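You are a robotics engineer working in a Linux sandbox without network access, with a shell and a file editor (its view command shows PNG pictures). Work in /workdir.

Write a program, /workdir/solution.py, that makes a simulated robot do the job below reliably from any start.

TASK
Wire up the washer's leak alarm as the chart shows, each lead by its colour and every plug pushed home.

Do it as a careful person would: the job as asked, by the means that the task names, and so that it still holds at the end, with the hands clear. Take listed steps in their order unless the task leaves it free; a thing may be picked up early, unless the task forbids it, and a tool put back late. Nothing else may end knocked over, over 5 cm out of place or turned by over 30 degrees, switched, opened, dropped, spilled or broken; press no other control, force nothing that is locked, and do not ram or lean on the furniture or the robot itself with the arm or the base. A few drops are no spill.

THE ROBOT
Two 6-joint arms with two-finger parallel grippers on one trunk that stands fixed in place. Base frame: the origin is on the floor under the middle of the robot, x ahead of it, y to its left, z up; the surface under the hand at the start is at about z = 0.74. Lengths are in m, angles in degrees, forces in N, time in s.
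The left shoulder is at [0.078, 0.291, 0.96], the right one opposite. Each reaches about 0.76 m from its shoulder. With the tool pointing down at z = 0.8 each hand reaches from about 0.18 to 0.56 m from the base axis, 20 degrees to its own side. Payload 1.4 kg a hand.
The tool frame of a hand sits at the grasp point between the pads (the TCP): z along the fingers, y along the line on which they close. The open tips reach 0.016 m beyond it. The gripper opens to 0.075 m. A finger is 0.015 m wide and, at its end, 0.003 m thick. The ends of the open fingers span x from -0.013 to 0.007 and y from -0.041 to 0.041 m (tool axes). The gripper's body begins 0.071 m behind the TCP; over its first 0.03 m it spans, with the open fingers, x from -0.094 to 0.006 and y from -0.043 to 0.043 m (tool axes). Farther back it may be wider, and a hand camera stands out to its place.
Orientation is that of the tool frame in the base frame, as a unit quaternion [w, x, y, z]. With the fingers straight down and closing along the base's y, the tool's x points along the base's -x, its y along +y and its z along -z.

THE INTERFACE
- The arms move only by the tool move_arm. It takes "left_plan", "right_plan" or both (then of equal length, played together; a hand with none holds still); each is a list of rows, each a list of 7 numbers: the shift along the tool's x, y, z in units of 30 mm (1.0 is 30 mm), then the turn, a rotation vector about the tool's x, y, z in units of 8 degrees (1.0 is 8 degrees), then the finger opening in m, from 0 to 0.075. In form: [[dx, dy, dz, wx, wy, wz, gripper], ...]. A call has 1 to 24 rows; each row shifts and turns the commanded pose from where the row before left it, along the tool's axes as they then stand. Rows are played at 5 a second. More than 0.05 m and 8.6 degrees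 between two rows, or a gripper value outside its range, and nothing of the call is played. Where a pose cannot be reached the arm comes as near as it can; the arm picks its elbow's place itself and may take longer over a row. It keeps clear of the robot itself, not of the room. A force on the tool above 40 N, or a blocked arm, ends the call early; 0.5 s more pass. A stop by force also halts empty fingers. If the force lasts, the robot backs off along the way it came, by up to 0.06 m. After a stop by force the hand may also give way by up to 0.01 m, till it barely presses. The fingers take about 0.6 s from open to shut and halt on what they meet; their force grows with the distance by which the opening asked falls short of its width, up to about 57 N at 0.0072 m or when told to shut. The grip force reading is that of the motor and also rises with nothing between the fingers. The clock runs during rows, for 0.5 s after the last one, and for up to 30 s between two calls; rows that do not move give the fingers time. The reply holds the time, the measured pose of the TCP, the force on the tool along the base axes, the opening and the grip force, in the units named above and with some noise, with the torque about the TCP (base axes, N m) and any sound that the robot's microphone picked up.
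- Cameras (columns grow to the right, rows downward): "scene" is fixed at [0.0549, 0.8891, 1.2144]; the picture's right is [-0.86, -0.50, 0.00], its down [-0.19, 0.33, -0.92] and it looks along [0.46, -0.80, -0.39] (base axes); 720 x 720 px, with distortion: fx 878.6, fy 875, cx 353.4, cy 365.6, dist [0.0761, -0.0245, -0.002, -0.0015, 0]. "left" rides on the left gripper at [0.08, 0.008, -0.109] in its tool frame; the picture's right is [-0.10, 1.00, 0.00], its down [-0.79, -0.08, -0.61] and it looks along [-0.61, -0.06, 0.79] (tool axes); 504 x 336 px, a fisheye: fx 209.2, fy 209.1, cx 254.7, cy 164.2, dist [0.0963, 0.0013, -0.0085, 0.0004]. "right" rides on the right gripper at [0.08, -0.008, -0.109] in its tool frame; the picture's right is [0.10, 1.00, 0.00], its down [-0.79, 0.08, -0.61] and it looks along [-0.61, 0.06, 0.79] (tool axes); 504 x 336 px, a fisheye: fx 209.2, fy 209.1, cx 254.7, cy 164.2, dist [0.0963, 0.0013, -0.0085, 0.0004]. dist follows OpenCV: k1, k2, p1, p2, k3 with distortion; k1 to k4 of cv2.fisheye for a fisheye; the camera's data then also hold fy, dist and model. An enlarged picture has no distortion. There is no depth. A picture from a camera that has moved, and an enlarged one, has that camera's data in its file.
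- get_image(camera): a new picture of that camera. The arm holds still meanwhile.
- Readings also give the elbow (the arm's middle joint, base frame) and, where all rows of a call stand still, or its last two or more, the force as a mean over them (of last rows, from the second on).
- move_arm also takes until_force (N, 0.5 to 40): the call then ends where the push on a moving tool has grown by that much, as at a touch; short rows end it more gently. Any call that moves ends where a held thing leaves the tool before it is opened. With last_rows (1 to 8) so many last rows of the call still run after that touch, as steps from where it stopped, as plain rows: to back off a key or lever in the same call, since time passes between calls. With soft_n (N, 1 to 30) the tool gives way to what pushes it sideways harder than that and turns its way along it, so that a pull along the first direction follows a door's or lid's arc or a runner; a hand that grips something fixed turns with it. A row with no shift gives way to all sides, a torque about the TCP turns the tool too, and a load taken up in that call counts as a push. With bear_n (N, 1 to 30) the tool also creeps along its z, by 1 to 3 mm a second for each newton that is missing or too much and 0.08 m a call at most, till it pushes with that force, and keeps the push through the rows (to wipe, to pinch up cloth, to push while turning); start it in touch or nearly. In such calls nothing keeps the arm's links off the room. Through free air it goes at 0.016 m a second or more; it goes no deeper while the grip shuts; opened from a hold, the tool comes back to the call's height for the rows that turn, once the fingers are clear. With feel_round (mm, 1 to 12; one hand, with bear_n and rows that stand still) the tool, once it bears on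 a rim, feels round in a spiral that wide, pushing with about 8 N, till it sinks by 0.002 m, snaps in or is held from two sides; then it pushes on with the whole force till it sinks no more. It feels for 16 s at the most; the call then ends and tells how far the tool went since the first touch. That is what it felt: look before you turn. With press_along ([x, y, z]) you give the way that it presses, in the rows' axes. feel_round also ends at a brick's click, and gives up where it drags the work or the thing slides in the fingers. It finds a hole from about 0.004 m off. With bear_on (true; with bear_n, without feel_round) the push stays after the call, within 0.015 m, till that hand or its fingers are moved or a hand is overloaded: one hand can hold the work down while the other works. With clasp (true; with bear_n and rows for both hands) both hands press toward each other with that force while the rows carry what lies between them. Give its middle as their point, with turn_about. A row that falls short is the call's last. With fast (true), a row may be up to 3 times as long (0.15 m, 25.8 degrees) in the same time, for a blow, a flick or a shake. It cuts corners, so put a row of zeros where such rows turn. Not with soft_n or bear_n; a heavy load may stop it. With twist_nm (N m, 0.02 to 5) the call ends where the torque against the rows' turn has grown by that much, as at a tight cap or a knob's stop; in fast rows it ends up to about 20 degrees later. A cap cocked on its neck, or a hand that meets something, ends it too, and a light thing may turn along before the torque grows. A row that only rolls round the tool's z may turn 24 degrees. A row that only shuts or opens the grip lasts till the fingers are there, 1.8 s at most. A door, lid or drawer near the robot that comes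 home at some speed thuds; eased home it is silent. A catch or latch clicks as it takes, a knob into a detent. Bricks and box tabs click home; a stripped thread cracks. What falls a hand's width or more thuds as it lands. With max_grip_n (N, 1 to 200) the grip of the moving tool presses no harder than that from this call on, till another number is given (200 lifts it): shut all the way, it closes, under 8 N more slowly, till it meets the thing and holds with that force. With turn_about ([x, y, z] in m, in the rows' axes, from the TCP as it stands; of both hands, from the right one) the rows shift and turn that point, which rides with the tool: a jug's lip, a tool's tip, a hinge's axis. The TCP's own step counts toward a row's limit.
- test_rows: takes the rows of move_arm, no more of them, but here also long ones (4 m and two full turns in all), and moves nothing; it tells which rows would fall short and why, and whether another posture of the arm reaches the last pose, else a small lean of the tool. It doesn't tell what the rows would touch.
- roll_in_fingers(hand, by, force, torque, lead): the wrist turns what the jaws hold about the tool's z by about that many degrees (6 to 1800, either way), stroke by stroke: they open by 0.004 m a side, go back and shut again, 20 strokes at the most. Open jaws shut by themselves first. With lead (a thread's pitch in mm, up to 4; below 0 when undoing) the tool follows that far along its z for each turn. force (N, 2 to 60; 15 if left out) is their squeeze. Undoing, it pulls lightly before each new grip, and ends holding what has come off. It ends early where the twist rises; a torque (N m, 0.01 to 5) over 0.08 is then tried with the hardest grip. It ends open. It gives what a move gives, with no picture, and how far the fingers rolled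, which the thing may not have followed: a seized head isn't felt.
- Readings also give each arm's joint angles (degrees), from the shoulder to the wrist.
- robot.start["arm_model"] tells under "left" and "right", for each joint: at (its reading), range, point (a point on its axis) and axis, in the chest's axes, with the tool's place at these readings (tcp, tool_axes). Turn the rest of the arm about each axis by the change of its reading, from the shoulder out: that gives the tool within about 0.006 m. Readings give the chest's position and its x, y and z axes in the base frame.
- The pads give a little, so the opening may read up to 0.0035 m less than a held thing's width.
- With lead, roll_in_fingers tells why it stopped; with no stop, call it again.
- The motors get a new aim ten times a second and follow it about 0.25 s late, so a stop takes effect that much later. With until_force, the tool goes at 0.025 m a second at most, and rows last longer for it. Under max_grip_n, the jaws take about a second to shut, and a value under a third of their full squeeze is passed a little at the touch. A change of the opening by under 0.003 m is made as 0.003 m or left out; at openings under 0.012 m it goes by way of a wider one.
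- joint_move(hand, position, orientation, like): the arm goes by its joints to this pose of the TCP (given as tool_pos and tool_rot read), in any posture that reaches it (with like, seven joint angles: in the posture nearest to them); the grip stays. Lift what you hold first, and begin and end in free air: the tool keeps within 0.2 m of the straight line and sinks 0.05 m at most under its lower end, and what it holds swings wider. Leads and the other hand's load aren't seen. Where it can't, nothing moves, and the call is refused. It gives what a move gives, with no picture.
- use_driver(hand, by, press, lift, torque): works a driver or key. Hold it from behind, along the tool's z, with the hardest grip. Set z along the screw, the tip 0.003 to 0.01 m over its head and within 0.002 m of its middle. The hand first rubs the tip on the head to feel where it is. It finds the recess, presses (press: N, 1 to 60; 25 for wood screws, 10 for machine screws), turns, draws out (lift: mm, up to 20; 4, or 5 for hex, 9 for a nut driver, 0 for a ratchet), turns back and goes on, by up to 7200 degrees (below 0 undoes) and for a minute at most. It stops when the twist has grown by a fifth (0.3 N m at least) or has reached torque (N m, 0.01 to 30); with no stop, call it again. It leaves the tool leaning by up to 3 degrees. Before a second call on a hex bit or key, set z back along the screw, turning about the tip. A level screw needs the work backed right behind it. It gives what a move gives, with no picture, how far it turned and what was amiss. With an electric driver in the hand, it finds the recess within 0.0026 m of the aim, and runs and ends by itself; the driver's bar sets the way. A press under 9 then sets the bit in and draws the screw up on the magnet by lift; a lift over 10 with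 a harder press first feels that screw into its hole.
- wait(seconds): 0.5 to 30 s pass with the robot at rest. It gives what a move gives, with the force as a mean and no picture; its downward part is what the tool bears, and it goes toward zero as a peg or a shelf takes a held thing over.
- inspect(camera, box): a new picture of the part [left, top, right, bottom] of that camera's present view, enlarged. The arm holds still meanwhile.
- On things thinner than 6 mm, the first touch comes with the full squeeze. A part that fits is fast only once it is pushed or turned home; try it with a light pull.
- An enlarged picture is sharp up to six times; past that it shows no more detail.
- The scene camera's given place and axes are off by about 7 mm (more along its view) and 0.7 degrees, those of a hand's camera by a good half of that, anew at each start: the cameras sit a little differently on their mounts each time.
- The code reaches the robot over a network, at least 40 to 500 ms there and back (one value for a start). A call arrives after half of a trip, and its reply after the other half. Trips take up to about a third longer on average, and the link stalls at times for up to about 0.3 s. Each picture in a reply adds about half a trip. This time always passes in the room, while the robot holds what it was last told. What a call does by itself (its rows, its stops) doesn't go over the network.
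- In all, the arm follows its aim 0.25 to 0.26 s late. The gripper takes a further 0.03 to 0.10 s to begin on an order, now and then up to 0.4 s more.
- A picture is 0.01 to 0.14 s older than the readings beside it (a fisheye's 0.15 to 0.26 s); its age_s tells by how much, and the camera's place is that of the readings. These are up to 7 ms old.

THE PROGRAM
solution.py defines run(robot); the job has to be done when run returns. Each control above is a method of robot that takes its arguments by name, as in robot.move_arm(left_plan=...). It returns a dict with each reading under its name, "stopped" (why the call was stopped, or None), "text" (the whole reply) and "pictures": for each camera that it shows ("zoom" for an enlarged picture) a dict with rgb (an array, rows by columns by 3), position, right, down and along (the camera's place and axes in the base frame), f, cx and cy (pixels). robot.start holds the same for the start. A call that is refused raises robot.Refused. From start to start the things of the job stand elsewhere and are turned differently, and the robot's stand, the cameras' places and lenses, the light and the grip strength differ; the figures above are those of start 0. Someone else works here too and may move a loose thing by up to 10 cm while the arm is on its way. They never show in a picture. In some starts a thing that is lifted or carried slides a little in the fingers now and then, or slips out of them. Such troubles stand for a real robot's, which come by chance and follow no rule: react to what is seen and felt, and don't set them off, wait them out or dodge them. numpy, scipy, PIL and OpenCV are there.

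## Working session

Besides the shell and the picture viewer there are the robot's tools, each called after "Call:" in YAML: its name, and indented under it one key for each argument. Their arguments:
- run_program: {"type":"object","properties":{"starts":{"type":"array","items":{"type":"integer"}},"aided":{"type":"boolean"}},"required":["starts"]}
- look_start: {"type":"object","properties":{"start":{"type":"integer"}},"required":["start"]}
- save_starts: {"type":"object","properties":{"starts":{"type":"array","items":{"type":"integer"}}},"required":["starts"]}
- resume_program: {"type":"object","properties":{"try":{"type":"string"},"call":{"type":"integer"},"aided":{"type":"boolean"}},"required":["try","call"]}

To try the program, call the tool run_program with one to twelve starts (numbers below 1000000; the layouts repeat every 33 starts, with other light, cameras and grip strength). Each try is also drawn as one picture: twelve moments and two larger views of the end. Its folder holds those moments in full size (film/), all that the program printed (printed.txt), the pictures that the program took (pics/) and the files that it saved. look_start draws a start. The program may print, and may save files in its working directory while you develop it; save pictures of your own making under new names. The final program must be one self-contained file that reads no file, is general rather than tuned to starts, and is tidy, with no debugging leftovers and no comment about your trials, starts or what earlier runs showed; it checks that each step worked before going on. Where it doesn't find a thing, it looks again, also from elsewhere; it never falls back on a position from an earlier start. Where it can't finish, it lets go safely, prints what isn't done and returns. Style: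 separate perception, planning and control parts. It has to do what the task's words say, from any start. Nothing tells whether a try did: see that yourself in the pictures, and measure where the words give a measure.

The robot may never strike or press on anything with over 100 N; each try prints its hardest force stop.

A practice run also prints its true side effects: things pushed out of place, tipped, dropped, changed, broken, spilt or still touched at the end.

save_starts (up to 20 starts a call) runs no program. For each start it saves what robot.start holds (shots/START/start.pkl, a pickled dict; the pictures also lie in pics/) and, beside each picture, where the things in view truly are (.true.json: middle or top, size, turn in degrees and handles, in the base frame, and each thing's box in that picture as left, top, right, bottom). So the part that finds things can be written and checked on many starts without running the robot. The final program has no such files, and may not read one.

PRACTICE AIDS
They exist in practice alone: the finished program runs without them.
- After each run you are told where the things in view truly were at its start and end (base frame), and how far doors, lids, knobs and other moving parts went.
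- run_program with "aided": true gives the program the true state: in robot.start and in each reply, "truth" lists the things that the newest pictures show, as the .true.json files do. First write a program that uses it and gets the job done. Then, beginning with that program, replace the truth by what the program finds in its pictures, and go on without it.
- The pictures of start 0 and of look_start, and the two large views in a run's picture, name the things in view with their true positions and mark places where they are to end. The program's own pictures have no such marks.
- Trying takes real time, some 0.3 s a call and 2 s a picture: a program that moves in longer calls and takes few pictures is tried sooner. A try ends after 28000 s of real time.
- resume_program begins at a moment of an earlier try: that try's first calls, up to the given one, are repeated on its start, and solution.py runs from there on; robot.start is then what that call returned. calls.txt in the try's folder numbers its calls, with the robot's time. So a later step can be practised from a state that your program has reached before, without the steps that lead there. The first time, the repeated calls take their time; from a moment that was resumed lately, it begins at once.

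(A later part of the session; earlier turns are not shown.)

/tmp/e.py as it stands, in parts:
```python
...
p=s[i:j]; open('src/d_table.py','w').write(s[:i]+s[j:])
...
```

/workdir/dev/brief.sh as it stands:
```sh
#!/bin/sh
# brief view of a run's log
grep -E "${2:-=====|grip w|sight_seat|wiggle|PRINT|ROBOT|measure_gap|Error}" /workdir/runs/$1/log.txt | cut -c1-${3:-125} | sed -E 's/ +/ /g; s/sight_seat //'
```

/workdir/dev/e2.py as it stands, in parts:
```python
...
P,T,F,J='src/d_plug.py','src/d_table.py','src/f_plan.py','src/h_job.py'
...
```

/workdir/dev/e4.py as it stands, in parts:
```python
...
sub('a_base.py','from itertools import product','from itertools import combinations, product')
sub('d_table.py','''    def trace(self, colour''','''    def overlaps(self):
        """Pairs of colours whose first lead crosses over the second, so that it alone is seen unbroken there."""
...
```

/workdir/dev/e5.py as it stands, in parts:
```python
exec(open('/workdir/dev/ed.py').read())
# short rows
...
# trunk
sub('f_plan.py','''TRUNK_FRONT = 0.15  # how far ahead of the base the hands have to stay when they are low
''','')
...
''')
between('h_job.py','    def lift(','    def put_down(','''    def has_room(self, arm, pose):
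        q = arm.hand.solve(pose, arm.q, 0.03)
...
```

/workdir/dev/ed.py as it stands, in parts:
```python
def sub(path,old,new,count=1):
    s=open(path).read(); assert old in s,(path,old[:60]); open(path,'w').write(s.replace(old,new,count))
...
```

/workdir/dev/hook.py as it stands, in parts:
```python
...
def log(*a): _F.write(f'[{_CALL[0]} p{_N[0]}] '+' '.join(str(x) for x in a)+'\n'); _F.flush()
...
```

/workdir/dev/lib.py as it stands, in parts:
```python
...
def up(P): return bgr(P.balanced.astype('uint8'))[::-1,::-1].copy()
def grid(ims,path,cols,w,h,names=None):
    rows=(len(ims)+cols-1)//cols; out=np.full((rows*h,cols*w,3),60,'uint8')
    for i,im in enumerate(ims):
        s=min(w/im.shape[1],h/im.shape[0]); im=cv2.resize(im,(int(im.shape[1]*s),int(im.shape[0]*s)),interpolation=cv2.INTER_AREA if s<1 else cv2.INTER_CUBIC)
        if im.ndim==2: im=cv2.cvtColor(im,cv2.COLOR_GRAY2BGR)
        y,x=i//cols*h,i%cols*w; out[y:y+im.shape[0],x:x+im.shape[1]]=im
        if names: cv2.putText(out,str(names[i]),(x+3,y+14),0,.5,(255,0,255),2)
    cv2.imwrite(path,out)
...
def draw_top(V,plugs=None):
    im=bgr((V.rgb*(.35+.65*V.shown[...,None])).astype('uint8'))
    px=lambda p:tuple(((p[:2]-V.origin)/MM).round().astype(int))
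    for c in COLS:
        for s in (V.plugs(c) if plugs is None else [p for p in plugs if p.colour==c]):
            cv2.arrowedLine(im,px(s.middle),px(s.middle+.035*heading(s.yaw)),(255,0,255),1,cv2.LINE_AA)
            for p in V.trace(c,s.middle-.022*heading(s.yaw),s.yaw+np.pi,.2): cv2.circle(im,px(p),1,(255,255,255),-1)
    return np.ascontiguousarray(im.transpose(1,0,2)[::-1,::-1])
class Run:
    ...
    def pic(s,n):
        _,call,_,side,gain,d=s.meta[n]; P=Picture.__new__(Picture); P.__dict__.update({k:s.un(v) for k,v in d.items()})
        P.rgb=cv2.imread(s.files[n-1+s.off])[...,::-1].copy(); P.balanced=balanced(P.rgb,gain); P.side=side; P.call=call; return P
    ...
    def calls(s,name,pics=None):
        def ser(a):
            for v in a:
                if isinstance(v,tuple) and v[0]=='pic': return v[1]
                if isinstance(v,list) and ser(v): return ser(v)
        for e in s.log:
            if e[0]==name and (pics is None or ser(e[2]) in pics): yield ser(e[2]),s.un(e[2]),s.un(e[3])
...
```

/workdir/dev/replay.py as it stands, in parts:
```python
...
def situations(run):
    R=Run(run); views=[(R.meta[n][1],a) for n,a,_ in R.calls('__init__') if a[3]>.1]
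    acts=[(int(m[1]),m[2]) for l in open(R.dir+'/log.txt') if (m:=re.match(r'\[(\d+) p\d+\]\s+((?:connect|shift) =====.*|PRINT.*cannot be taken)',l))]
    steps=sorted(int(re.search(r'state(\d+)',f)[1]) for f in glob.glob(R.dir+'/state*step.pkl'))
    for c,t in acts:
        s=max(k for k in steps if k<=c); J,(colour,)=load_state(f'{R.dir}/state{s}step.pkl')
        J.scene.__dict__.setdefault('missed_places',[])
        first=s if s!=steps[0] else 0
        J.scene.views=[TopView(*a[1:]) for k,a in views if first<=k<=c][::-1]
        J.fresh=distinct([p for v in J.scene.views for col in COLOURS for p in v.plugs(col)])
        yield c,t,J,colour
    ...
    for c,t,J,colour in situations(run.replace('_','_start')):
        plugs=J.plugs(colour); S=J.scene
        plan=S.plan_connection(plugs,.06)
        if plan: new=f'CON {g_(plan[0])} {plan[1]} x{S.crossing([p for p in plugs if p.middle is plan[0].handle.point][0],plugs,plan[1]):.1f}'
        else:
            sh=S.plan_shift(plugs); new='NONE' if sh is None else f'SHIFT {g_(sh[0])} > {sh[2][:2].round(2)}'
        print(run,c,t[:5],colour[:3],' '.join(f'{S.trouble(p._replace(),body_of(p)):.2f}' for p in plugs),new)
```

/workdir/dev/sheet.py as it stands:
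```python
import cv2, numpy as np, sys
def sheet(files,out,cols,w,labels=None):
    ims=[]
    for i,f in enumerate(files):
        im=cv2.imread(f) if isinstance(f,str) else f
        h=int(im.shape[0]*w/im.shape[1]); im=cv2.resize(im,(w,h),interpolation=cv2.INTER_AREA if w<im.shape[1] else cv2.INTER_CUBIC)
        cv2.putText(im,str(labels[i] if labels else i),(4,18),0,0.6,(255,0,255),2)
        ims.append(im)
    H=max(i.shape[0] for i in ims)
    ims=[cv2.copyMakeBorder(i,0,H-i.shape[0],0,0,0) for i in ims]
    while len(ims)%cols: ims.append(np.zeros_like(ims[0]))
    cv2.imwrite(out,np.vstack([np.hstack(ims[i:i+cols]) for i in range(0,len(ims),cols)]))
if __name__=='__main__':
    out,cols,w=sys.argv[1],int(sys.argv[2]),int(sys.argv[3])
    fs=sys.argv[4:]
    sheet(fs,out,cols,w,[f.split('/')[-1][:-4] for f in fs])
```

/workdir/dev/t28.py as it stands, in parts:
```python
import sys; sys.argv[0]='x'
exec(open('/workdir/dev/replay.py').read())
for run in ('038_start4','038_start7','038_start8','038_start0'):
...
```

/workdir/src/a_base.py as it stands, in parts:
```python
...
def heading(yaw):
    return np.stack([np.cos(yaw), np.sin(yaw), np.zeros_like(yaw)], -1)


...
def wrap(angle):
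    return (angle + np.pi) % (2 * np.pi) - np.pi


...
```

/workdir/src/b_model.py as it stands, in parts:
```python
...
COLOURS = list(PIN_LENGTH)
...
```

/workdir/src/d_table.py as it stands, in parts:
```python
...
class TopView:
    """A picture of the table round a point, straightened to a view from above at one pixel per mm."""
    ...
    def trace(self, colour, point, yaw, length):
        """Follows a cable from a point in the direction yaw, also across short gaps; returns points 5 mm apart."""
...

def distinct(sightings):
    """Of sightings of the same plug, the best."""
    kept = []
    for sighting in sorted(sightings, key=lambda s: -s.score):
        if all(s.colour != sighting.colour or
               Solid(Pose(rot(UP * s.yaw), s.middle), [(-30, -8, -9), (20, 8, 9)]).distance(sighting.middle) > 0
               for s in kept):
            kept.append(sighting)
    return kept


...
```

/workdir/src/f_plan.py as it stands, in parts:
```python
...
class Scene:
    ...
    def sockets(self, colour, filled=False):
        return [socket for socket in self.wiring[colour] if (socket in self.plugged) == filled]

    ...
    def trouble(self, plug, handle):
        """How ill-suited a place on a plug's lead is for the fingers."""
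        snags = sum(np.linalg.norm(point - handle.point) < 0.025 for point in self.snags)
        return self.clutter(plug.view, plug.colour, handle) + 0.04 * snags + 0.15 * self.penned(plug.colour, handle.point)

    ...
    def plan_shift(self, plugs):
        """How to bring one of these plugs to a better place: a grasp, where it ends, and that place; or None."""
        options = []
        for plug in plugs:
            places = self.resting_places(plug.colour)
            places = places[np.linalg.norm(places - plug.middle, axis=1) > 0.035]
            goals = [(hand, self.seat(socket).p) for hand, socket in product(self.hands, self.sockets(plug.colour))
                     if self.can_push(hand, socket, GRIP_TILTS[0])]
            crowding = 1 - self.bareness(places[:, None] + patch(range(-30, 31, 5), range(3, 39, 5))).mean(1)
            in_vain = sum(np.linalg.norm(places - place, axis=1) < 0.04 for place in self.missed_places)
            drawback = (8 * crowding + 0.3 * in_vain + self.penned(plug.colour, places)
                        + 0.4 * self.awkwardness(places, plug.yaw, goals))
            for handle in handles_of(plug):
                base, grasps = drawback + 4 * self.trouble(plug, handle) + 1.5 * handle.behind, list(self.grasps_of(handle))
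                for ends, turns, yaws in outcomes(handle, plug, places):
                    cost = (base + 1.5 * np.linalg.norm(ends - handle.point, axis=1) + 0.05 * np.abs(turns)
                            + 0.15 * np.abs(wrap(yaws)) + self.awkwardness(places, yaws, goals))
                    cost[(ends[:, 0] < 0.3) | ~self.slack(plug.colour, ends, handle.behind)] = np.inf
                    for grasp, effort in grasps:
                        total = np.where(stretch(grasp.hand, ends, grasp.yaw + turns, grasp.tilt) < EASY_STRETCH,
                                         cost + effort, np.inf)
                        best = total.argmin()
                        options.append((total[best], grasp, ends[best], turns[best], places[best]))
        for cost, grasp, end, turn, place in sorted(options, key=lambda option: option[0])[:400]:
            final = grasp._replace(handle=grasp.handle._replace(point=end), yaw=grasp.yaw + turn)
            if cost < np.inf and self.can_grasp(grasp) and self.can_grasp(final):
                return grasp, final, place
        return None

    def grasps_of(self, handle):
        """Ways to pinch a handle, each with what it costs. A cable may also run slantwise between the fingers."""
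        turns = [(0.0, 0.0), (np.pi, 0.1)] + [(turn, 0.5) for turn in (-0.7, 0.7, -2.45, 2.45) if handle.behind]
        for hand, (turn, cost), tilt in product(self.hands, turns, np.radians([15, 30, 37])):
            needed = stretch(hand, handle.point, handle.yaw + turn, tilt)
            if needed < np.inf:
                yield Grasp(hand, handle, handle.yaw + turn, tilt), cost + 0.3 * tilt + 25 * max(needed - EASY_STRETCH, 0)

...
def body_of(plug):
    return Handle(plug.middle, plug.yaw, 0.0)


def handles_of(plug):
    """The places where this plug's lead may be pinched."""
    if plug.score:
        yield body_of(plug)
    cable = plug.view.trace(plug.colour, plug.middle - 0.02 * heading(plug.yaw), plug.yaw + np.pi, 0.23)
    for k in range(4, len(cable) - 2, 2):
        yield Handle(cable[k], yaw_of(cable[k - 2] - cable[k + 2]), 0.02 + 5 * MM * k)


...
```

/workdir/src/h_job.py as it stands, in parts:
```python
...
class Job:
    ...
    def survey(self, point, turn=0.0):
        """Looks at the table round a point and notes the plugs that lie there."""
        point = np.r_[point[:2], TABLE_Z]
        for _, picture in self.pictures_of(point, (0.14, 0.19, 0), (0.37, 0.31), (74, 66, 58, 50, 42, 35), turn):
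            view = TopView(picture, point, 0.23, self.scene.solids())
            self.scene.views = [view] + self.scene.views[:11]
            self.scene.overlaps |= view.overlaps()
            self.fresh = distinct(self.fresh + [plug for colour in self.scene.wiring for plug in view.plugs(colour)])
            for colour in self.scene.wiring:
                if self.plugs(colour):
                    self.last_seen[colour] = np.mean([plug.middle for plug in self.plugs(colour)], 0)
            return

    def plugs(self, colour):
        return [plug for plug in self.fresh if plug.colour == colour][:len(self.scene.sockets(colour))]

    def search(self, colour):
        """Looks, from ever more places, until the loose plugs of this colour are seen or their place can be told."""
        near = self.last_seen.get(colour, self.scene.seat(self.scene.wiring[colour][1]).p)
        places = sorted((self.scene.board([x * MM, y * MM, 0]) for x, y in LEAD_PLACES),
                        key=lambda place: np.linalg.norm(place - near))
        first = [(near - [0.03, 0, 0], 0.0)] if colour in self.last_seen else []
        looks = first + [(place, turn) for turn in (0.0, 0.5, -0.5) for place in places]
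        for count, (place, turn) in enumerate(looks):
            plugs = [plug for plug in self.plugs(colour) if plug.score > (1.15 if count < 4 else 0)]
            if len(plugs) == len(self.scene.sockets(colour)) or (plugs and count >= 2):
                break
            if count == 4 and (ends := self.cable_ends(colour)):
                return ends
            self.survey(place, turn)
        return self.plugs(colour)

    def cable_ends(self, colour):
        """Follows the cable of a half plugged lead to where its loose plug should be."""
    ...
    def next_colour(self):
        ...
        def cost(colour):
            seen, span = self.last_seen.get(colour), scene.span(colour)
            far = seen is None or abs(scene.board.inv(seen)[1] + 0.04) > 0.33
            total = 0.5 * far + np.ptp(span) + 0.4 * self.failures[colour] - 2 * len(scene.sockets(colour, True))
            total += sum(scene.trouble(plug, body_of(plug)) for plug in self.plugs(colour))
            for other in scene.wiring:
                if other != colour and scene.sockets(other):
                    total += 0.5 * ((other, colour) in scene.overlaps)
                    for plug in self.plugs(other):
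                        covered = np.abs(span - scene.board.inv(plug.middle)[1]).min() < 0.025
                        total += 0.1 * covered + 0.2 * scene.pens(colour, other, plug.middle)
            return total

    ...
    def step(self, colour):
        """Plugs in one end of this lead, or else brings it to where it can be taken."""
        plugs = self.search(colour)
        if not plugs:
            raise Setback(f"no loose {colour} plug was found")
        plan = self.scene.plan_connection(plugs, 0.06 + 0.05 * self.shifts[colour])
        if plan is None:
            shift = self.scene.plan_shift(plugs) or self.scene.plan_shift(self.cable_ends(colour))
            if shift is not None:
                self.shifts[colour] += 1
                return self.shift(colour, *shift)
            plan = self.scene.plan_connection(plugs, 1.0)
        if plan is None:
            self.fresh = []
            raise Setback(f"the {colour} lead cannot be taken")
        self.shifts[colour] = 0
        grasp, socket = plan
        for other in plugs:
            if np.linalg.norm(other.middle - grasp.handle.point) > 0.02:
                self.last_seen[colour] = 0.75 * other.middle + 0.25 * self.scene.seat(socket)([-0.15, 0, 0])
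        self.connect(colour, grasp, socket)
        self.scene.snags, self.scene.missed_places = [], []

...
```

View /workdir/view/a.png

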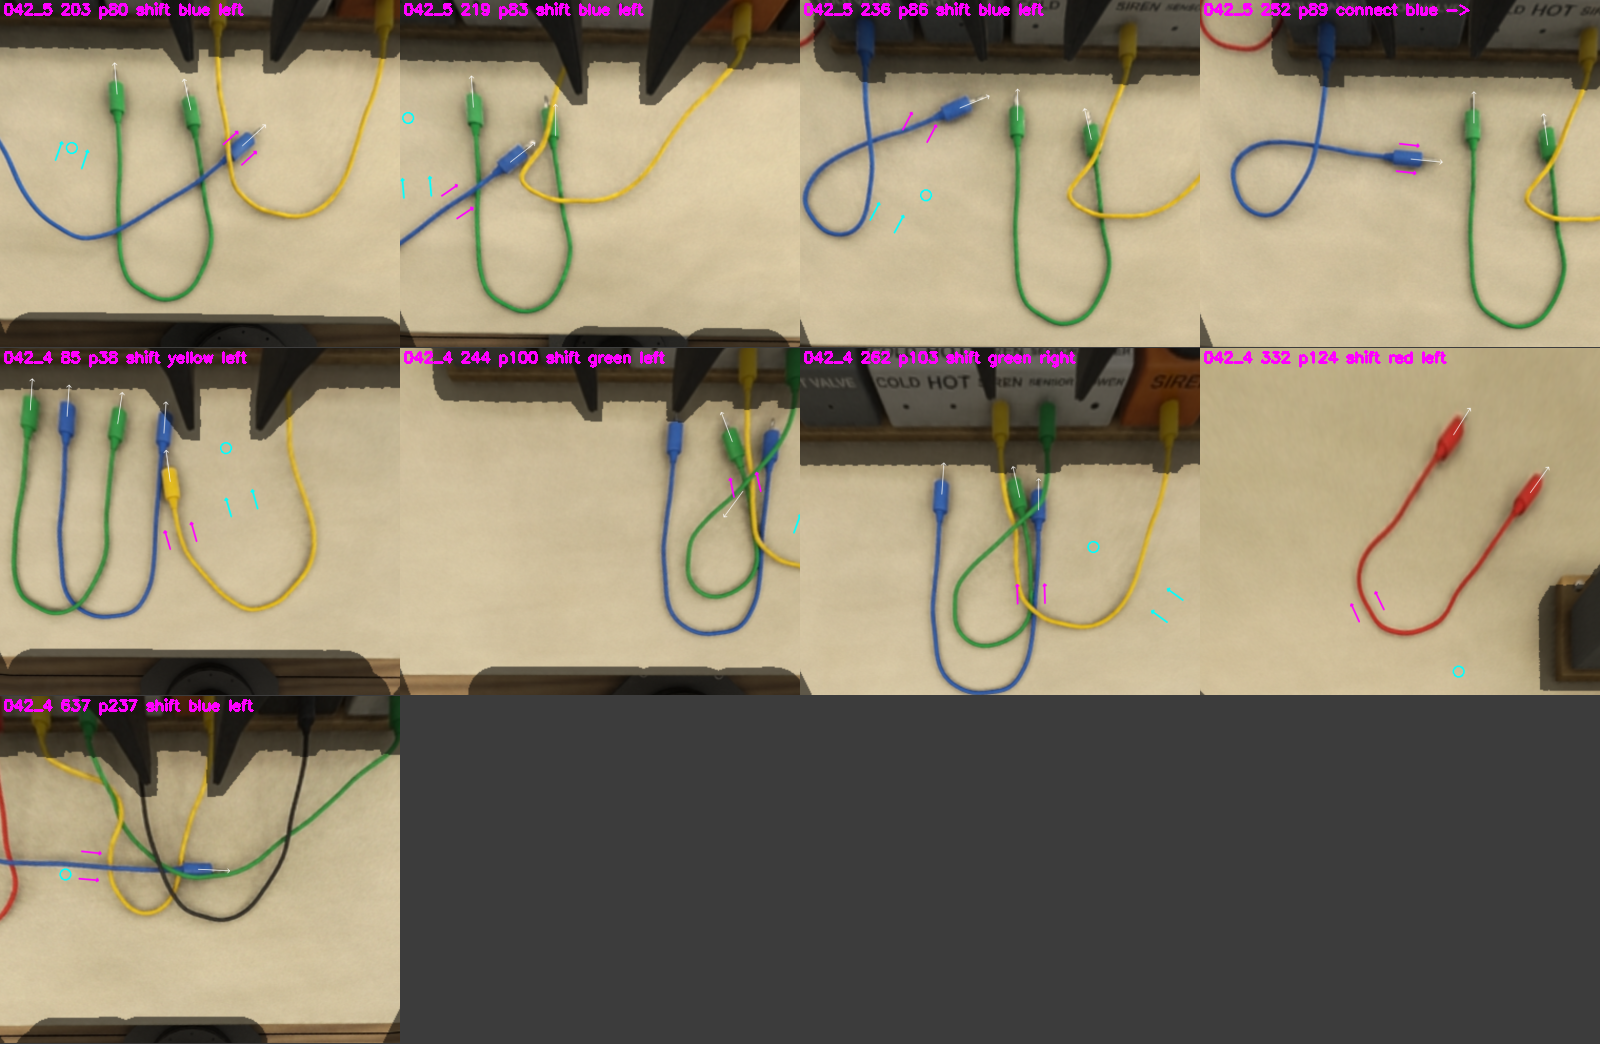

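```bash
cd /workdir && cat > dev/e6.py <<'EOF'
exec(open('/workdir/dev/ed.py').read())
sub('d_table.py','''def distinct(sightings):''','''def cable_of(plug):
    """Points along a sighted plug's cable, as far as its view shows it."""
    return plug.view.trace(plug.colour, plug.middle - 0.02 * heading(plug.yaw), plug.yaw + np.pi, 0.23)


def best_traced(plug, sightings):
    """Of the sightings of this plug, one that also shows much of its cable."""
    same = [each for each in sightings if each.colour == plug.colour
            and np.linalg.norm(each.middle - plug.middle) < 0.025 and abs(wrap(each.yaw - plug.yaw)) < 0.5]
    return max([plug] + same, key=lambda each: min(len(cable_of(each)), 30) + 10 * each.score)


def distinct(sightings):''')
sub('f_plan.py','''    cable = plug.view.trace(plug.colour, plug.middle - 0.02 * heading(plug.yaw), plug.yaw + np.pi, 0.23)
''','''    cable = cable_of(plug)
''')
sub('f_plan.py','''                base, grasps = drawback + 4 * self.trouble(plug, handle) + 1.5 * handle.behind, list(self.grasps_of(handle))
''','''                base = drawback + 8 * self.trouble(plug, handle) + 1.5 * handle.behind
                grasps = list(self.grasps_of(handle))
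''')
sub('h_job.py','''            self.fresh = distinct(self.fresh + [plug for colour in self.scene.wiring for plug in view.plugs(colour)])
''','''            self.fresh += [plug for colour in self.scene.wiring for plug in view.plugs(colour)]
''')
sub('h_job.py','''        return [plug for plug in self.fresh if plug.colour == colour][:len(self.scene.sockets(colour))]
''','''        return distinct([plug for plug in self.fresh if plug.colour == colour])[:len(self.scene.sockets(colour))]
''')
sub('h_job.py','''        first = [(near - [0.03, 0, 0], 0.0)] if colour in self.last_seen else []
        looks = first + [(place, turn) for turn in (0.0, 0.5, -0.5) for place in places]
''','''        turns = np.roll([0.0, 0.5, -0.5], self.failures[colour] // 2)
        first = [(near - [0.03, 0, 0], turns[0])] if colour in self.last_seen else []
        looks = first + [(place, turn) for turn in turns for place in places]
''')
sub('h_job.py','''            shift = self.scene.plan_shift(plugs) or self.scene.plan_shift(self.cable_ends(colour))
''','''            shift = (self.scene.plan_shift([best_traced(plug, self.fresh) for plug in plugs])
                     or self.scene.plan_shift(self.cable_ends(colour)))
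''')
sub('h_job.py','''            total += sum(scene.trouble(plug, body_of(plug)) for plug in self.plugs(colour))
''','''            total += min(sum(scene.trouble(plug, body_of(plug)) for plug in self.plugs(colour)), 0.25)
''')
EOF
(cd src && python ../dev/e6.py) && dev/build.sh dev/hook.py
python - <<'EOF'
exec(open('/workdir/dev/ed.py').read())
sub('/workdir/dev/replay.py',"J.fresh=distinct([p for v in J.scene.views for col in COLOURS for p in v.plugs(col)])","J.fresh=[p for v in J.scene.views for col in COLOURS for p in v.plugs(col)]; J.scene.__dict__.setdefault('overlaps',set())")
sub('/workdir/dev/replay.py',"sh=S.plan_shift(plugs)","sh=S.plan_shift([best_traced(p,J.fresh) for p in plugs])")
sub('/workdir/dev/replay.py',"        plugs=J.plugs(colour); S=J.scene\n","        if t.startswith('conn'): continue\n        plugs=J.plugs(colour); S=J.scene\n")
EOF
timeout 500 python dev/replay.py 042_4 042_5 | head -16
```

```text
2282 solution.py
042_4 85 shift yel 0.18 SHIFT l [0.37 0.05] y17 t15 b0.05 > [0.41 0.01]
042_4 244 shift gre 0.30 SHIFT l [0.43 0.1 ] y18 t15 b0.04 > [0.43 0.02]
042_4 262 shift gre 0.62 SHIFT r [0.39 0.08] y1 t15 b0.09 > [0.43 0.02]
042_4 332 shift red 0.00 0.00 SHIFT l [0.59 0.56] y26 t37 b0.19 > [0.53 0.47]
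042_4 637 shift blu 0.62 SHIFT l [0.4  0.07] y-95 t15 b0.10 > [0.39 0.1 ]
042_5 203 shift blu 0.13 SHIFT l [0.33 0.13] y-59 t15 b0.07 > [0.35 0.2 ]
042_5 219 shift blu 0.14 SHIFT l [0.33 0.21] y-56 t15 b0.06 > [0.41 0.26]
042_5 236 shift blu 0.01 SHIFT l [0.42 0.28] y-28 t30 b0.04 > [0.35 0.28]
042_5 298 shift gre 0.25 0.21 SHIFT l [0.35 0.11] y7 t15 b0.05 > [0.41 0.08]
042_5 423 shift red 0.02 0.17 SHIFT l [0.63 0.42] y3 t37 b0.04 > [0.61 0.48]
042_5 497 shift red 0.10 SHIFT l [0.4  0.32] y41 t30 b0.06 > [0.41 0.38]
042_5 627 PRINT bla 0.26 SHIFT r [ 0.41 -0.16] y-48 t15 b0.05 > [ 0.41 -0.08]
042_5 639 PRINT bla 0.24 SHIFT r [ 0.41 -0.16] y-48 t15 b0.05 > [ 0.41 -0.08]
042_5 651 PRINT bla 0.25 SHIFT r [ 0.4  -0.15] y-46 t15 b0.06 > [ 0.41 -0.08]
042_5 663 PRINT bla 0.27 SHIFT r [ 0.4  -0.15] y-46 t15 b0.06 > [ 0.41 -0.08]
042_5 675 PRINT bla 0.26 SHIFT r [ 0.41 -0.16] y-48 t15 b0.05 > [ 0.41 -0.08]
```

Call:
run_program:
  starts: [17,18,19,20,21,22,23,24]
  aided: true

```text
start 17: the program ran to its end; ended at 948 s after 656 calls; force stops 1, the hardest at 40 N; side effects: none; picture: runs/043_start17/film.png
truly, at the start (base frame, m): blue lead middle [0.305, 0.11, 0.743]; blue plug middle [0.396, 0.19, 0.747], turned -71.0 degrees; blue plug middle [0.426, 0.104, 0.747], turned -71.0 degrees; red lead middle [0.509, 0.49, 0.743]; red plug middle [0.629, 0.471, 0.747], turned -122.0 degrees; red plug middle [0.58, 0.392, 0.747], turned -122.0 degrees; yellow lead middle [0.297, -0.192, 0.743]; yellow plug middle [0.377, -0.101, 0.747], turned -64.0 degrees; yellow plug middle [0.418, -0.184, 0.747], turned -64.0 degrees; green lead middle [0.289, -0.024, 0.743]; green plug middle [0.395, 0.034, 0.747], turned -84.0 degrees; green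 plug middle [0.405, -0.058, 0.747], turned -84.0 degrees; black lead middle [0.317, -0.358, 0.743]; black plug middle [0.426, -0.311, 0.747], turned -89.0 degrees; black plug middle [0.427, -0.403, 0.747], turned -89.0 degrees
truly, at the end (base frame, m): blue lead middle [0.367, 0.211, 0.761]; blue plug middle [0.473, 0.282, 0.778], turned -90.0 degrees; blue plug middle [0.474, 0.136, 0.778], turned -90.0 degrees; red lead middle [0.366, 0.157, 0.77]; red plug middle [0.474, 0.096, 0.778], turned -90.0 degrees; red plug middle [0.473, 0.2, 0.778], turned 91.0 degrees; yellow lead middle [0.367, -0.018, 0.758]; yellow plug middle [0.474, 0.056, 0.778], turned -90.0 degrees; yellow plug middle [0.474, -0.087, 0.778], turned -90.0 degrees; green lead middle [0.383, -0.111, 0.764]; green plug middle [0.474, 0.016, 0.778], turned -90.0 degrees; green plug middle [0.474, -0.243, 0.778], turned -90.0 degrees; black lead middle [0.366, -0.098, 0.758]; black plug middle [0.471, -0.025, 0.778], turned -88.0 degrees; black plug middle [0.472, -0.165, 0.778], turned -90.0 degrees
pushes 13!, 13!, 13!, 16!, 13!, 16!, 13!, 13!, 13!, 16!, home 10 | shift green | shift red | left arm did not get where it was sent | shift red | All leads are plugged in as the chart shows.

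start 18: the program ran to its end; ended at 1206 s after 694 calls; force stops 0; side effects: none; picture: runs/043_start18/film.png
truly, at the start (base frame, m): blue lead middle [0.264, 0.167, 0.743]; blue plug middle [0.382, 0.191, 0.747], turned -101.0 degrees; blue plug middle [0.365, 0.101, 0.747], turned -101.0 degrees; red lead middle [0.523, 0.354, 0.743]; red plug middle [0.602, 0.404, 0.747], turned -59.0 degrees; red plug middle [0.65, 0.325, 0.747], turned -59.0 degrees; yellow lead middle [0.273, -0.168, 0.743]; yellow plug middle [0.359, -0.083, 0.747], turned -68.0 degrees; yellow plug middle [0.394, -0.168, 0.747], turned -68.0 degrees; green lead middle [0.322, 0.039, 0.743]; green plug middle [0.432, 0.098, 0.747], turned -89.0 degrees; green plug middle [0.433, 0.007, 0.747], turned -89.0 degrees; black lead middle [0.339, -0.347, 0.743]; black plug middle [0.396, -0.242, 0.747], turned -52.0 degrees; black plug middle [0.453, -0.314, 0.747], turned -52.0 degrees; wiring chart middle [0.717, -0.039, 0.873], turned -85.0 degrees
truly, at the end (base frame, m): blue lead middle [0.38, 0.181, 0.764]; blue plug middle [0.474, 0.282, 0.778], turned -90.0 degrees; blue plug middle [0.474, 0.136, 0.778], turned -90.0 degrees; red lead middle [0.379, 0.138, 0.759]; red plug middle [0.474, 0.096, 0.778], turned -89.0 degrees; red plug middle [0.474, 0.2, 0.778], turned -90.0 degrees; yellow lead middle [0.367, -0.016, 0.758]; yellow plug middle [0.474, 0.056, 0.778], turned -90.0 degrees; yellow plug middle [0.474, -0.087, 0.778], turned -90.0 degrees; green lead middle [0.384, -0.115, 0.758]; green plug middle [0.474, 0.016, 0.778], turned -90.0 degrees; green plug middle [0.474, -0.243, 0.778], turned -91.0 degrees; black lead middle [0.366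, -0.096, 0.76]; black plug middle [0.472, -0.024, 0.778], turned -90.0 degrees; black plug middle [0.472, -0.165, 0.778], turned -90.0 degrees
pushes 13!, 20!, 13!, 16!, 13!, 20!, 16!, 16!, 13!, 20!, home 10 | shift blue | shift green | shift red | fingers did not get a clean hold | shift red | shift red | shift red | left arm did not get where it was sent | red lead is not where it was seen | shift red | All leads are plugged in as the chart shows.

start 19: the program ran to its end; ended at 938 s after 731 calls; force stops 1, the hardest at 43 N; side effects: none; picture: runs/043_start19/film.png
truly, at the start (base frame, m): blue lead middle [0.313, 0.117, 0.743]; blue plug middle [0.434, 0.111, 0.747], turned -115.0 degrees; blue plug middle [0.394, 0.027, 0.747], turned -115.0 degrees; red lead middle [0.559, 0.378, 0.743]; red plug middle [0.655, 0.447, 0.747], turned -74.0 degrees; red plug middle [0.681, 0.358, 0.747], turned -74.0 degrees; yellow lead middle [0.332, -0.113, 0.743]; yellow plug middle [0.449, -0.081, 0.747], turned -97.0 degrees; yellow plug middle [0.437, -0.172, 0.747], turned -97.0 degrees; green lead middle [0.363, 0.0, 0.743]; green plug middle [0.474, 0.048, 0.747], turned -89.0 degrees; green plug middle [0.476, -0.044, 0.747], turned -89.0 degrees; black lead middle [0.387, -0.349, 0.743]; black plug middle [0.459, -0.255, 0.747], turned -60.0 degrees; black plug middle [0.505, -0.334, 0.747], turned -60.0 degrees
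truly, at the end (base frame, m): blue lead middle [0.421, 0.19, 0.761]; blue plug middle [0.524, 0.282, 0.778], turned -90.0 degrees; blue plug middle [0.524, 0.136, 0.778], turned -90.0 degrees; red lead middle [0.416, 0.139, 0.759]; red plug middle [0.524, 0.096, 0.778], turned 90.0 degrees; red plug middle [0.524, 0.2, 0.778], turned 90.0 degrees; yellow lead middle [0.417, -0.017, 0.757]; yellow plug middle [0.524, 0.056, 0.778], turned -90.0 degrees; yellow plug middle [0.524, -0.087, 0.778], turned -90.0 degrees; green lead middle [0.441, -0.116, 0.764]; green plug middle [0.524, 0.016, 0.778], turned -89.0 degrees; green plug middle [0.524, -0.243, 0.778], turned -91.0 degrees; black lead middle [0.417, -0.096, 0.757]; black plug middle [0.521, -0.024, 0.778], turned -89.0 degrees; black plug middle [0.522, -0.165, 0.778], turned -90.0 degrees
pushes 13!, 16!, 13!, 13!, 13!, 20!, 20!, 16!, 13!, 16!, home 10 | shift blue | shift green | shift green | Trying again: a place is out of the left arm' | shift red | left arm did not get where it was sent | shift red | All leads are plugged in as the chart shows.

start 20: the program ran to its end; ended at 868 s after 636 calls; force stops 0; side effects: none; picture: runs/043_start20/film.png
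truly, at the start (base frame, m): blue lead middle [0.244, -0.014, 0.744]; blue plug middle [0.335, 0.06, 0.747], turned -74.0 degrees; blue plug middle [0.364, -0.011, 0.747], turned -68.0 degrees; red lead middle [0.426, 0.46, 0.743]; red plug middle [0.544, 0.437, 0.747], turned -123.0 degrees; red plug middle [0.494, 0.36, 0.747], turned -123.0 degrees; yellow lead middle [0.288, -0.238, 0.743]; yellow plug middle [0.388, -0.17, 0.747], turned -78.0 degrees; yellow plug middle [0.407, -0.26, 0.747], turned -78.0 degrees; green lead middle [0.317, -0.005, 0.743]; green plug middle [0.429, 0.039, 0.747], turned -90.0 degrees; green plug middle [0.429, -0.053, 0.747], turned -88.0 degrees; black lead middle [0.364, -0.374, 0.743]; black plug middle [0.479, -0.4, 0.747], turned -125.0 degrees; black plug middle [0.426, -0.475, 0.747], turned -125.0 degrees
truly, at the end (base frame, m): blue lead middle [0.366, 0.159, 0.759]; blue plug middle [0.474, 0.232, 0.778], turned -90.0 degrees; blue plug middle [0.474, 0.086, 0.778], turned -90.0 degrees; red lead middle [0.364, 0.096, 0.759]; red plug middle [0.474, 0.15, 0.778], turned -90.0 degrees; red plug middle [0.474, 0.046, 0.778], turned -90.0 degrees; yellow lead middle [0.366, -0.063, 0.758]; yellow plug middle [0.474, 0.006, 0.778], turned -90.0 degrees; yellow plug middle [0.474, -0.137, 0.778], turned -90.0 degrees; green lead middle [0.383, -0.164, 0.763]; green plug middle [0.474, -0.034, 0.778], turned -89.0 degrees; green plug middle [0.474, -0.293, 0.778], turned -90.0 degrees; black lead middle [0.379, -0.147, 0.771]; black plug middle [0.471, -0.215, 0.777], turned -102.0 degrees; black plug middle [0.472, -0.074, 0.778], turned -89.0 degrees
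pushes 13!, 13!, 13!, 13!, 13!, 13!, 13!, 20!, 16!, 16!, home 10 | shift blue | shift blue | shift black | shift black | All leads are plugged in as the chart shows.

start 21: the program ran to its end; ended at 1314 s after 851 calls; force stops 1, the hardest at 40 N; side effects: none; picture: runs/043_start21/film.png
truly, at the start (base frame, m): blue lead middle [0.346, 0.183, 0.743]; blue plug middle [0.45, 0.244, 0.747], turned -82.0 degrees; blue plug middle [0.463, 0.153, 0.747], turned -82.0 degrees; red lead middle [0.553, 0.541, 0.743]; red plug middle [0.669, 0.509, 0.747], turned -128.0 degrees; red plug middle [0.612, 0.436, 0.747], turned -128.0 degrees; yellow lead middle [0.279, -0.011, 0.744]; yellow plug middle [0.378, 0.059, 0.747], turned -74.0 degrees; yellow plug middle [0.398, -0.03, 0.747], turned -78.0 degrees; green lead middle [0.323, 0.075, 0.743]; green plug middle [0.451, 0.109, 0.747], turned -96.0 degrees; green plug middle [0.415, 0.012, 0.747], turned -93.0 degrees; black lead middle [0.548, -0.277, 0.743]; black plug middle [0.668, -0.246, 0.747], turned -104.0 degrees; black plug middle [0.645, -0.335, 0.747], turned -104.0 degrees
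truly, at the end (base frame, m): blue lead middle [0.417, 0.259, 0.759]; blue plug middle [0.524, 0.332, 0.778], turned -90.0 degrees; blue plug middle [0.524, 0.186, 0.778], turned -90.0 degrees; red lead middle [0.414, 0.199, 0.759]; red plug middle [0.523, 0.25, 0.778], turned -89.0 degrees; red plug middle [0.524, 0.146, 0.778], turned -90.0 degrees; yellow lead middle [0.419, 0.02, 0.759]; yellow plug middle [0.524, 0.106, 0.778], turned -90.0 degrees; yellow plug middle [0.524, -0.037, 0.778], turned -90.0 degrees; green lead middle [0.433, -0.061, 0.76]; green plug middle [0.524, 0.066, 0.778], turned -89.0 degrees; green plug middle [0.524, -0.193, 0.778], turned -91.0 degrees; black lead middle [0.418, -0.058, 0.759]; black plug middle [0.522, 0.026, 0.778], turned -90.0 degrees; black plug middle [0.522, -0.115, 0.778], turned -90.0 degrees
pushes 16!, 13!, 16!, 13!, 20!, 13!, 16!, 16!, 20!, 13!, home 10 | shift red | black plug did not go into the controller pow | black plug does not sit well in the fingers | shift black | shift black | All leads are plugged in as the chart shows.

start 22: the program ran to its end; ended at 1431 s after 946 calls; force stops 0; side effects: none; picture: runs/043_start22/film.png
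truly, at the start (base frame, m): blue lead middle [0.315, 0.24, 0.743]; blue plug middle [0.434, 0.219, 0.747], turned -123.0 degrees; blue plug middle [0.385, 0.141, 0.747], turned -123.0 degrees; red lead middle [0.385, 0.521, 0.743]; red plug middle [0.504, 0.5, 0.747], turned -122.0 degrees; red plug middle [0.454, 0.422, 0.747], turned -122.0 degrees; yellow lead middle [0.304, -0.111, 0.743]; yellow plug middle [0.415, -0.063, 0.747], turned -89.0 degrees; yellow plug middle [0.416, -0.155, 0.747], turned -89.0 degrees; green lead middle [0.281, 0.095, 0.743]; green plug middle [0.401, 0.082, 0.747], turned -119.0 degrees; green plug middle [0.357, 0.001, 0.747], turned -119.0 degrees; black lead middle [0.476, -0.389, 0.743]; black plug middle [0.578, -0.328, 0.747], turned -82.0 degrees; black plug middle [0.591, -0.419, 0.747], turned -82.0 degrees; wiring chart middle [0.702, -0.003, 0.873], turned -90.0 degrees
truly, at the end (base frame, m): blue lead middle [0.367, 0.208, 0.759]; blue plug middle [0.474, 0.282, 0.778], turned -90.0 degrees; blue plug middle [0.474, 0.136, 0.778], turned -90.0 degrees; red lead middle [0.364, 0.147, 0.758]; red plug middle [0.474, 0.2, 0.778], turned -90.0 degrees; red plug middle [0.474, 0.096, 0.778], turned -90.0 degrees; yellow lead middle [0.396, -0.071, 0.764]; yellow plug middle [0.474, 0.056, 0.778], turned -90.0 degrees; yellow plug middle [0.474, -0.087, 0.778], turned -90.0 degrees; green lead middle [0.385, -0.114, 0.758]; green plug middle [0.474, 0.016, 0.778], turned -89.0 degrees; green plug middle [0.474, -0.243, 0.778], turned -90.0 degrees; black lead middle [0.377, -0.098, 0.762]; black plug middle [0.472, -0.165, 0.778], turned -90.0 degrees; black plug middle [0.472, -0.024, 0.778], turned -89.0 degrees
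pushes 20!, 13!, 20!, 13!, 13!, 20!, 13!, 13!, 13!, 13!, home 10 | shift black | black plug did not go into the controller pow | shift black | Trying again: another lead is caught above th | Trying again: another lead is caught above th | shift black | left arm did not get where it was sent | shift black | shift black | left arm did not get where it was sent | shift black | right arm did not get where it was sent | Trying again: another lead is caught above th |

start 23: the program ran to its end; ended at 993 s after 675 calls; force stops 0; side effects: none; picture: runs/043_start23/film.png
truly, at the start (base frame, m): blue lead middle [0.265, 0.089, 0.743]; blue plug middle [0.384, 0.111, 0.747], turned -102.0 degrees; blue plug middle [0.365, 0.021, 0.747], turned -102.0 degrees; red lead middle [0.575, 0.228, 0.747]; red plug middle [0.657, 0.25, 0.747], turned -70.0 degrees; red plug middle [0.688, 0.163, 0.747], turned -70.0 degrees; yellow lead middle [0.312, -0.247, 0.743]; yellow plug middle [0.413, -0.181, 0.747], turned -79.0 degrees; yellow plug middle [0.43, -0.272, 0.747], turned -79.0 degrees; green lead middle [0.29, -0.082, 0.743]; green plug middle [0.399, -0.029, 0.747], turned -86.0 degrees; green plug middle [0.405, -0.12, 0.747], turned -86.0 degrees; black lead middle [0.509, -0.429, 0.743]; black plug middle [0.626, -0.389, 0.747], turned -100.0 degrees; black plug middle [0.61, -0.48, 0.747], turned -100.0 degrees
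truly, at the end (base frame, m): blue lead middle [0.366, 0.11, 0.759]; blue plug middle [0.474, 0.182, 0.778], turned -90.0 degrees; blue plug middle [0.474, 0.036, 0.778], turned -90.0 degrees; red lead middle [0.575, 0.228, 0.747]; red plug middle [0.657, 0.25, 0.747], turned -70.0 degrees; red plug middle [0.688, 0.163, 0.747], turned -70.0 degrees; yellow lead middle [0.367, -0.114, 0.758]; yellow plug middle [0.474, -0.044, 0.778], turned -90.0 degrees; yellow plug middle [0.474, -0.187, 0.778], turned -90.0 degrees; green lead middle [0.385, -0.208, 0.762]; green plug middle [0.474, -0.084, 0.778], turned -90.0 degrees; green plug middle [0.474, -0.343, 0.778], turned -90.0 degrees; black lead middle [0.376, -0.199, 0.773]; black plug middle [0.472, -0.265, 0.778], turned -91.0 degrees; black plug middle [0.472, -0.124, 0.778], turned -89.0 degrees
pushes 16!, 13!, 13!, 20!, 20!, 13!, 13!, 16!, home 8 | yellow plug did not go into the controller si | shift yellow | red lead cannot be taken | red lead cannot be taken | shift black | right arm did not get where it was sent | shift black | right arm fell short | red lead cannot be taken | red lead cannot be taken | red lead cannot be taken | red lead cannot be taken | red lead cannot be taken | red lead cannot be taken | red lead cannot be taken | r

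start 24: the program ran to its end; ended at 1024 s after 627 calls; force stops 0; side effects: none; picture: runs/043_start24/film.png
truly, at the start (base frame, m): blue lead middle [0.308, 0.127, 0.743]; blue plug middle [0.429, 0.139, 0.747], turned -106.0 degrees; blue plug middle [0.403, 0.051, 0.747], turned -106.0 degrees; red lead middle [0.516, 0.368, 0.743]; red plug middle [0.636, 0.381, 0.747], turned -106.0 degrees; red plug middle [0.611, 0.293, 0.747], turned -106.0 degrees; yellow lead middle [0.269, -0.178, 0.743]; yellow plug middle [0.384, -0.201, 0.747], turned -122.0 degrees; yellow plug middle [0.342, -0.276, 0.747], turned -124.0 degrees; green lead middle [0.305, -0.06, 0.743]; green plug middle [0.409, -0.01, 0.747], turned -90.0 degrees; green plug middle [0.424, -0.1, 0.747], turned -86.0 degrees; black lead middle [0.548, -0.473, 0.743]; black plug middle [0.624, -0.382, 0.747], turned -63.0 degrees; black plug middle [0.666, -0.463, 0.747], turned -63.0 degrees
truly, at the end (base frame, m): blue lead middle [0.366, 0.109, 0.759]; blue plug middle [0.474, 0.182, 0.778], turned -90.0 degrees; blue plug middle [0.474, 0.036, 0.778], turned -90.0 degrees; red lead middle [0.364, 0.047, 0.758]; red plug middle [0.473, 0.1, 0.778], turned -90.0 degrees; red plug middle [0.474, -0.004, 0.778], turned -90.0 degrees; yellow lead middle [0.367, -0.116, 0.758]; yellow plug middle [0.474, -0.044, 0.778], turned -90.0 degrees; yellow plug middle [0.474, -0.187, 0.778], turned -90.0 degrees; green lead middle [0.384, -0.212, 0.761]; green plug middle [0.474, -0.084, 0.778], turned -90.0 degrees; green plug middle [0.474, -0.343, 0.778], turned -90.0 degrees; black lead middle [0.366, -0.196, 0.76]; black plug middle [0.471, -0.124, 0.778],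 turned -89.0 degrees; black plug middle [0.472, -0.265, 0.778], turned -90.0 degrees
pushes 20!, 13!, 16!, 13!, 20!, 16!, 13!, 13!, 16!, 13!, home 10 | shift green | shift black | All leads are plugged in as the chart shows.
```

```bash
cd /workdir; grep -h -B3 -A1 "ROBOT" runs/043_start{17,19,21}/log.txt | cut -c1-170 | sed -E 's/ +/ /g'; dev/brief.sh 043_start23 "=====|PRINT|ROBOT|survey|read_chart" 150 | sed -n 12,46p
```

```text
[583 p210] settle [-0.1 -0.1 0. ] [ 0.1 0.1 -0.2]
[584 p211] measure_plug [0.3812 0.324 0.7463] [41.6 3.9 0. ] d [-4.8 -3.6 -0.6]
[586 p211] touch -2:0.1/7.2 -6:-0.4/10.5 fwd -0.1
[587 p211] ROBOT move_arm stopped in row 2 (left hand): the force on the tool passed its limit at 40 N (the readings []
[588 p211] grip w 12.5 z 20.8 F [-0.3, -0.1, 1.6]
--
[639 p232] touch -2:-0.7/0.9 -6:-1.9/7.2 fwd 1.0
[640 p232] grip w 2.9 z 18.6 F [-0.3, -1.1, 0.8]
[643 p232] PRINT Trying again: the left arm did not get where it was sent
[644 p232] ROBOT move_arm stopped in row 6 (left hand): the force on the tool passed its limit at 43 N (the readings []
[649 p233] survey [0.47 0.31] red 0.483,0.288 40 s1.39 c0.13
--
[786 p286] settle [-0.7 0.3 0.2] [-0.1 0.1 0.4]
[787 p287] measure_plug [ 0.3426 -0.0285 0.7479] [51.1 -2.8 -0. ] d [-5.1 -4.7 1. ]
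[789 p287] touch -2:0.8/6.4 -6:0.6/9.5 fwd 0.2
[790 p287] ROBOT move_arm stopped in row 2 (right hand): the force on the tool passed its limit at 40 N (the reading []
[791 p287] grip w 12.3 z 21.3 F [0.1, -0.2, -0.5]
[319 p124] survey [ 0.36 -0.1 ] gre 0.392,-0.037 60 s1.39 c0.00; yel 0.440,-0.264 -20 s1.42 c0.00; yel 0.423,-0.044 48 s1.40 c0.00
[319 p124] connect ===== green -> controller sensor right [ 0.392 -0.037] yaw 60 tilt 30 behind 0.000
[371 p147] survey [ 0.4 -0.15] yel 0.437,-0.265 -16 s1.41 c0.00; yel 0.451,-0.096 28 s1.22 c0.13
[371 p147] connect ===== yellow -> siren right [ 0.437 -0.265] yaw -16 tilt 30 behind 0.000
[429 p173] survey [ 0.39 -0.12] yel 0.454,-0.101 24 s1.31 c0.00
[429 p173] shift ===== yellow right [ 0.416 -0.115] yaw 15 tilt 15 behind 0.040 TO [ 0.37 -0.038] yaw 15 plug [ 0.41 -0.02]
[445 p176] survey [ 0.4 -0.06] yel 0.414,-0.026 28 s1.40 c0.00
[445 p176] connect ===== yellow -> controller siren right [ 0.414 -0.026] yaw 28 tilt 30 behind 0.000
[496 p197] survey [0.34 0.09] 
[499 p198] survey [ 0.34 -0.04] 
[502 p199] survey [0.37 0.36] 
[504 p200] survey [0.62 0.38] red 0.670,0.240 16 s1.37 c0.00; red 0.707,0.153 4 s1.18 c0.05
[504 p200] PRINT Trying again: the red lead cannot be taken
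[506 p201] survey [0.66 0.2 ] red 0.665,0.245 20 s1.41 c0.00; red 0.696,0.158 20 s1.40 c0.00
[506 p201] PRINT Trying again: the red lead cannot be taken
[509 p202] survey [ 0.34 -0.17] 
[511 p203] survey [ 0.37 -0.46] 
[513 p204] survey [ 0.62 -0.48] bla 0.621,-0.479 -8 s1.38 c0.00; bla 0.637,-0.388 -8 s1.37 c0.00
[513 p204] connect ===== black -> controller power right [ 0.621 -0.479] yaw -8 tilt 30 behind 0.000
[559 p220] survey [ 0.53 -0.32] 
[561 p221] survey [ 0.62 -0.48] bla 0.433,-0.344 148 s1.03 c0.16
[563 p222] survey [ 0.37 -0.46] bla 0.445,-0.344 -32 s1.22 c0.23
[563 p222] shift ===== black right [ 0.412 -0.322] yaw -46 tilt 15 behind 0.040 TO [ 0.368 -0.221] yaw -16 plug [ 0.41 -0.22]
[573 p224] PRINT Trying again: the right arm did not get where it was sent
[579 p225] survey [ 0.41 -0.34] bla 0.445,-0.344 -52 s0.95 c0.25
[581 p226] survey [ 0.37 -0.46] bla 0.452,-0.347 -44 s1.16 c0.15
[581 p226] shift ===== black right [ 0.334 -0.241] yaw 0 tilt 15 behind 0.160 TO [ 0.333 -0.123] yaw -22 plug [ 0.41 -0.26]
[591 p228] ROBOT move_arm ["right hand out of reach, approached as far as the arm can: row 5 (row 5: the arm would meet the robot's body; short by 
[592 p228] PRINT Trying again: the right arm fell short
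[597 p229] survey [ 0.42 -0.35] bla 0.438,-0.268 -44 s1.20 c0.00
[597 p229] connect ===== black -> battery right [ 0.438 -0.268] yaw -44 tilt 30 behind 0.000
[636 p244] survey [0.65 0.2 ] red 0.661,0.237 20 s1.40 c0.00; red 0.693,0.149 20 s1.37 c0.00
[636 p244] PRINT Trying again: the red lead cannot be taken
[638 p245] survey [0.65 0.19] red 0.662,0.237 20 s1.41 c0.00; red 0.695,0.150 20 s1.37 c0.00
[638 p245] PRINT Trying again: the red lead cannot be taken
```

```bash
cd /workdir && python - <<'EOF'
exec(open('/workdir/dev/lib.py').read())
R=Run('043_start23'); ims=[];names=[]
ns=[int(re.match(r'\[\d+ p(\d+)',l)[1]) for l in open(R.dir+'/log.txt') if 'survey' in l and ' red 0.6' in l][:4]
for n,a,_ in R.calls('__init__',ns):
    if a[3]>.1:
        V=TopView(*a[1:]); ims.append(draw_top(V)); names.append(n)
ims=ims[:2]+[up(R.pic(ns[0])),cv2.imread(sorted(glob.glob(R.dir+'/film/*'))[0])]
grid(ims,'view/a.png',2,620,560,names[:2]+['raw','film'])
EOF
```

```text
(no output)
```

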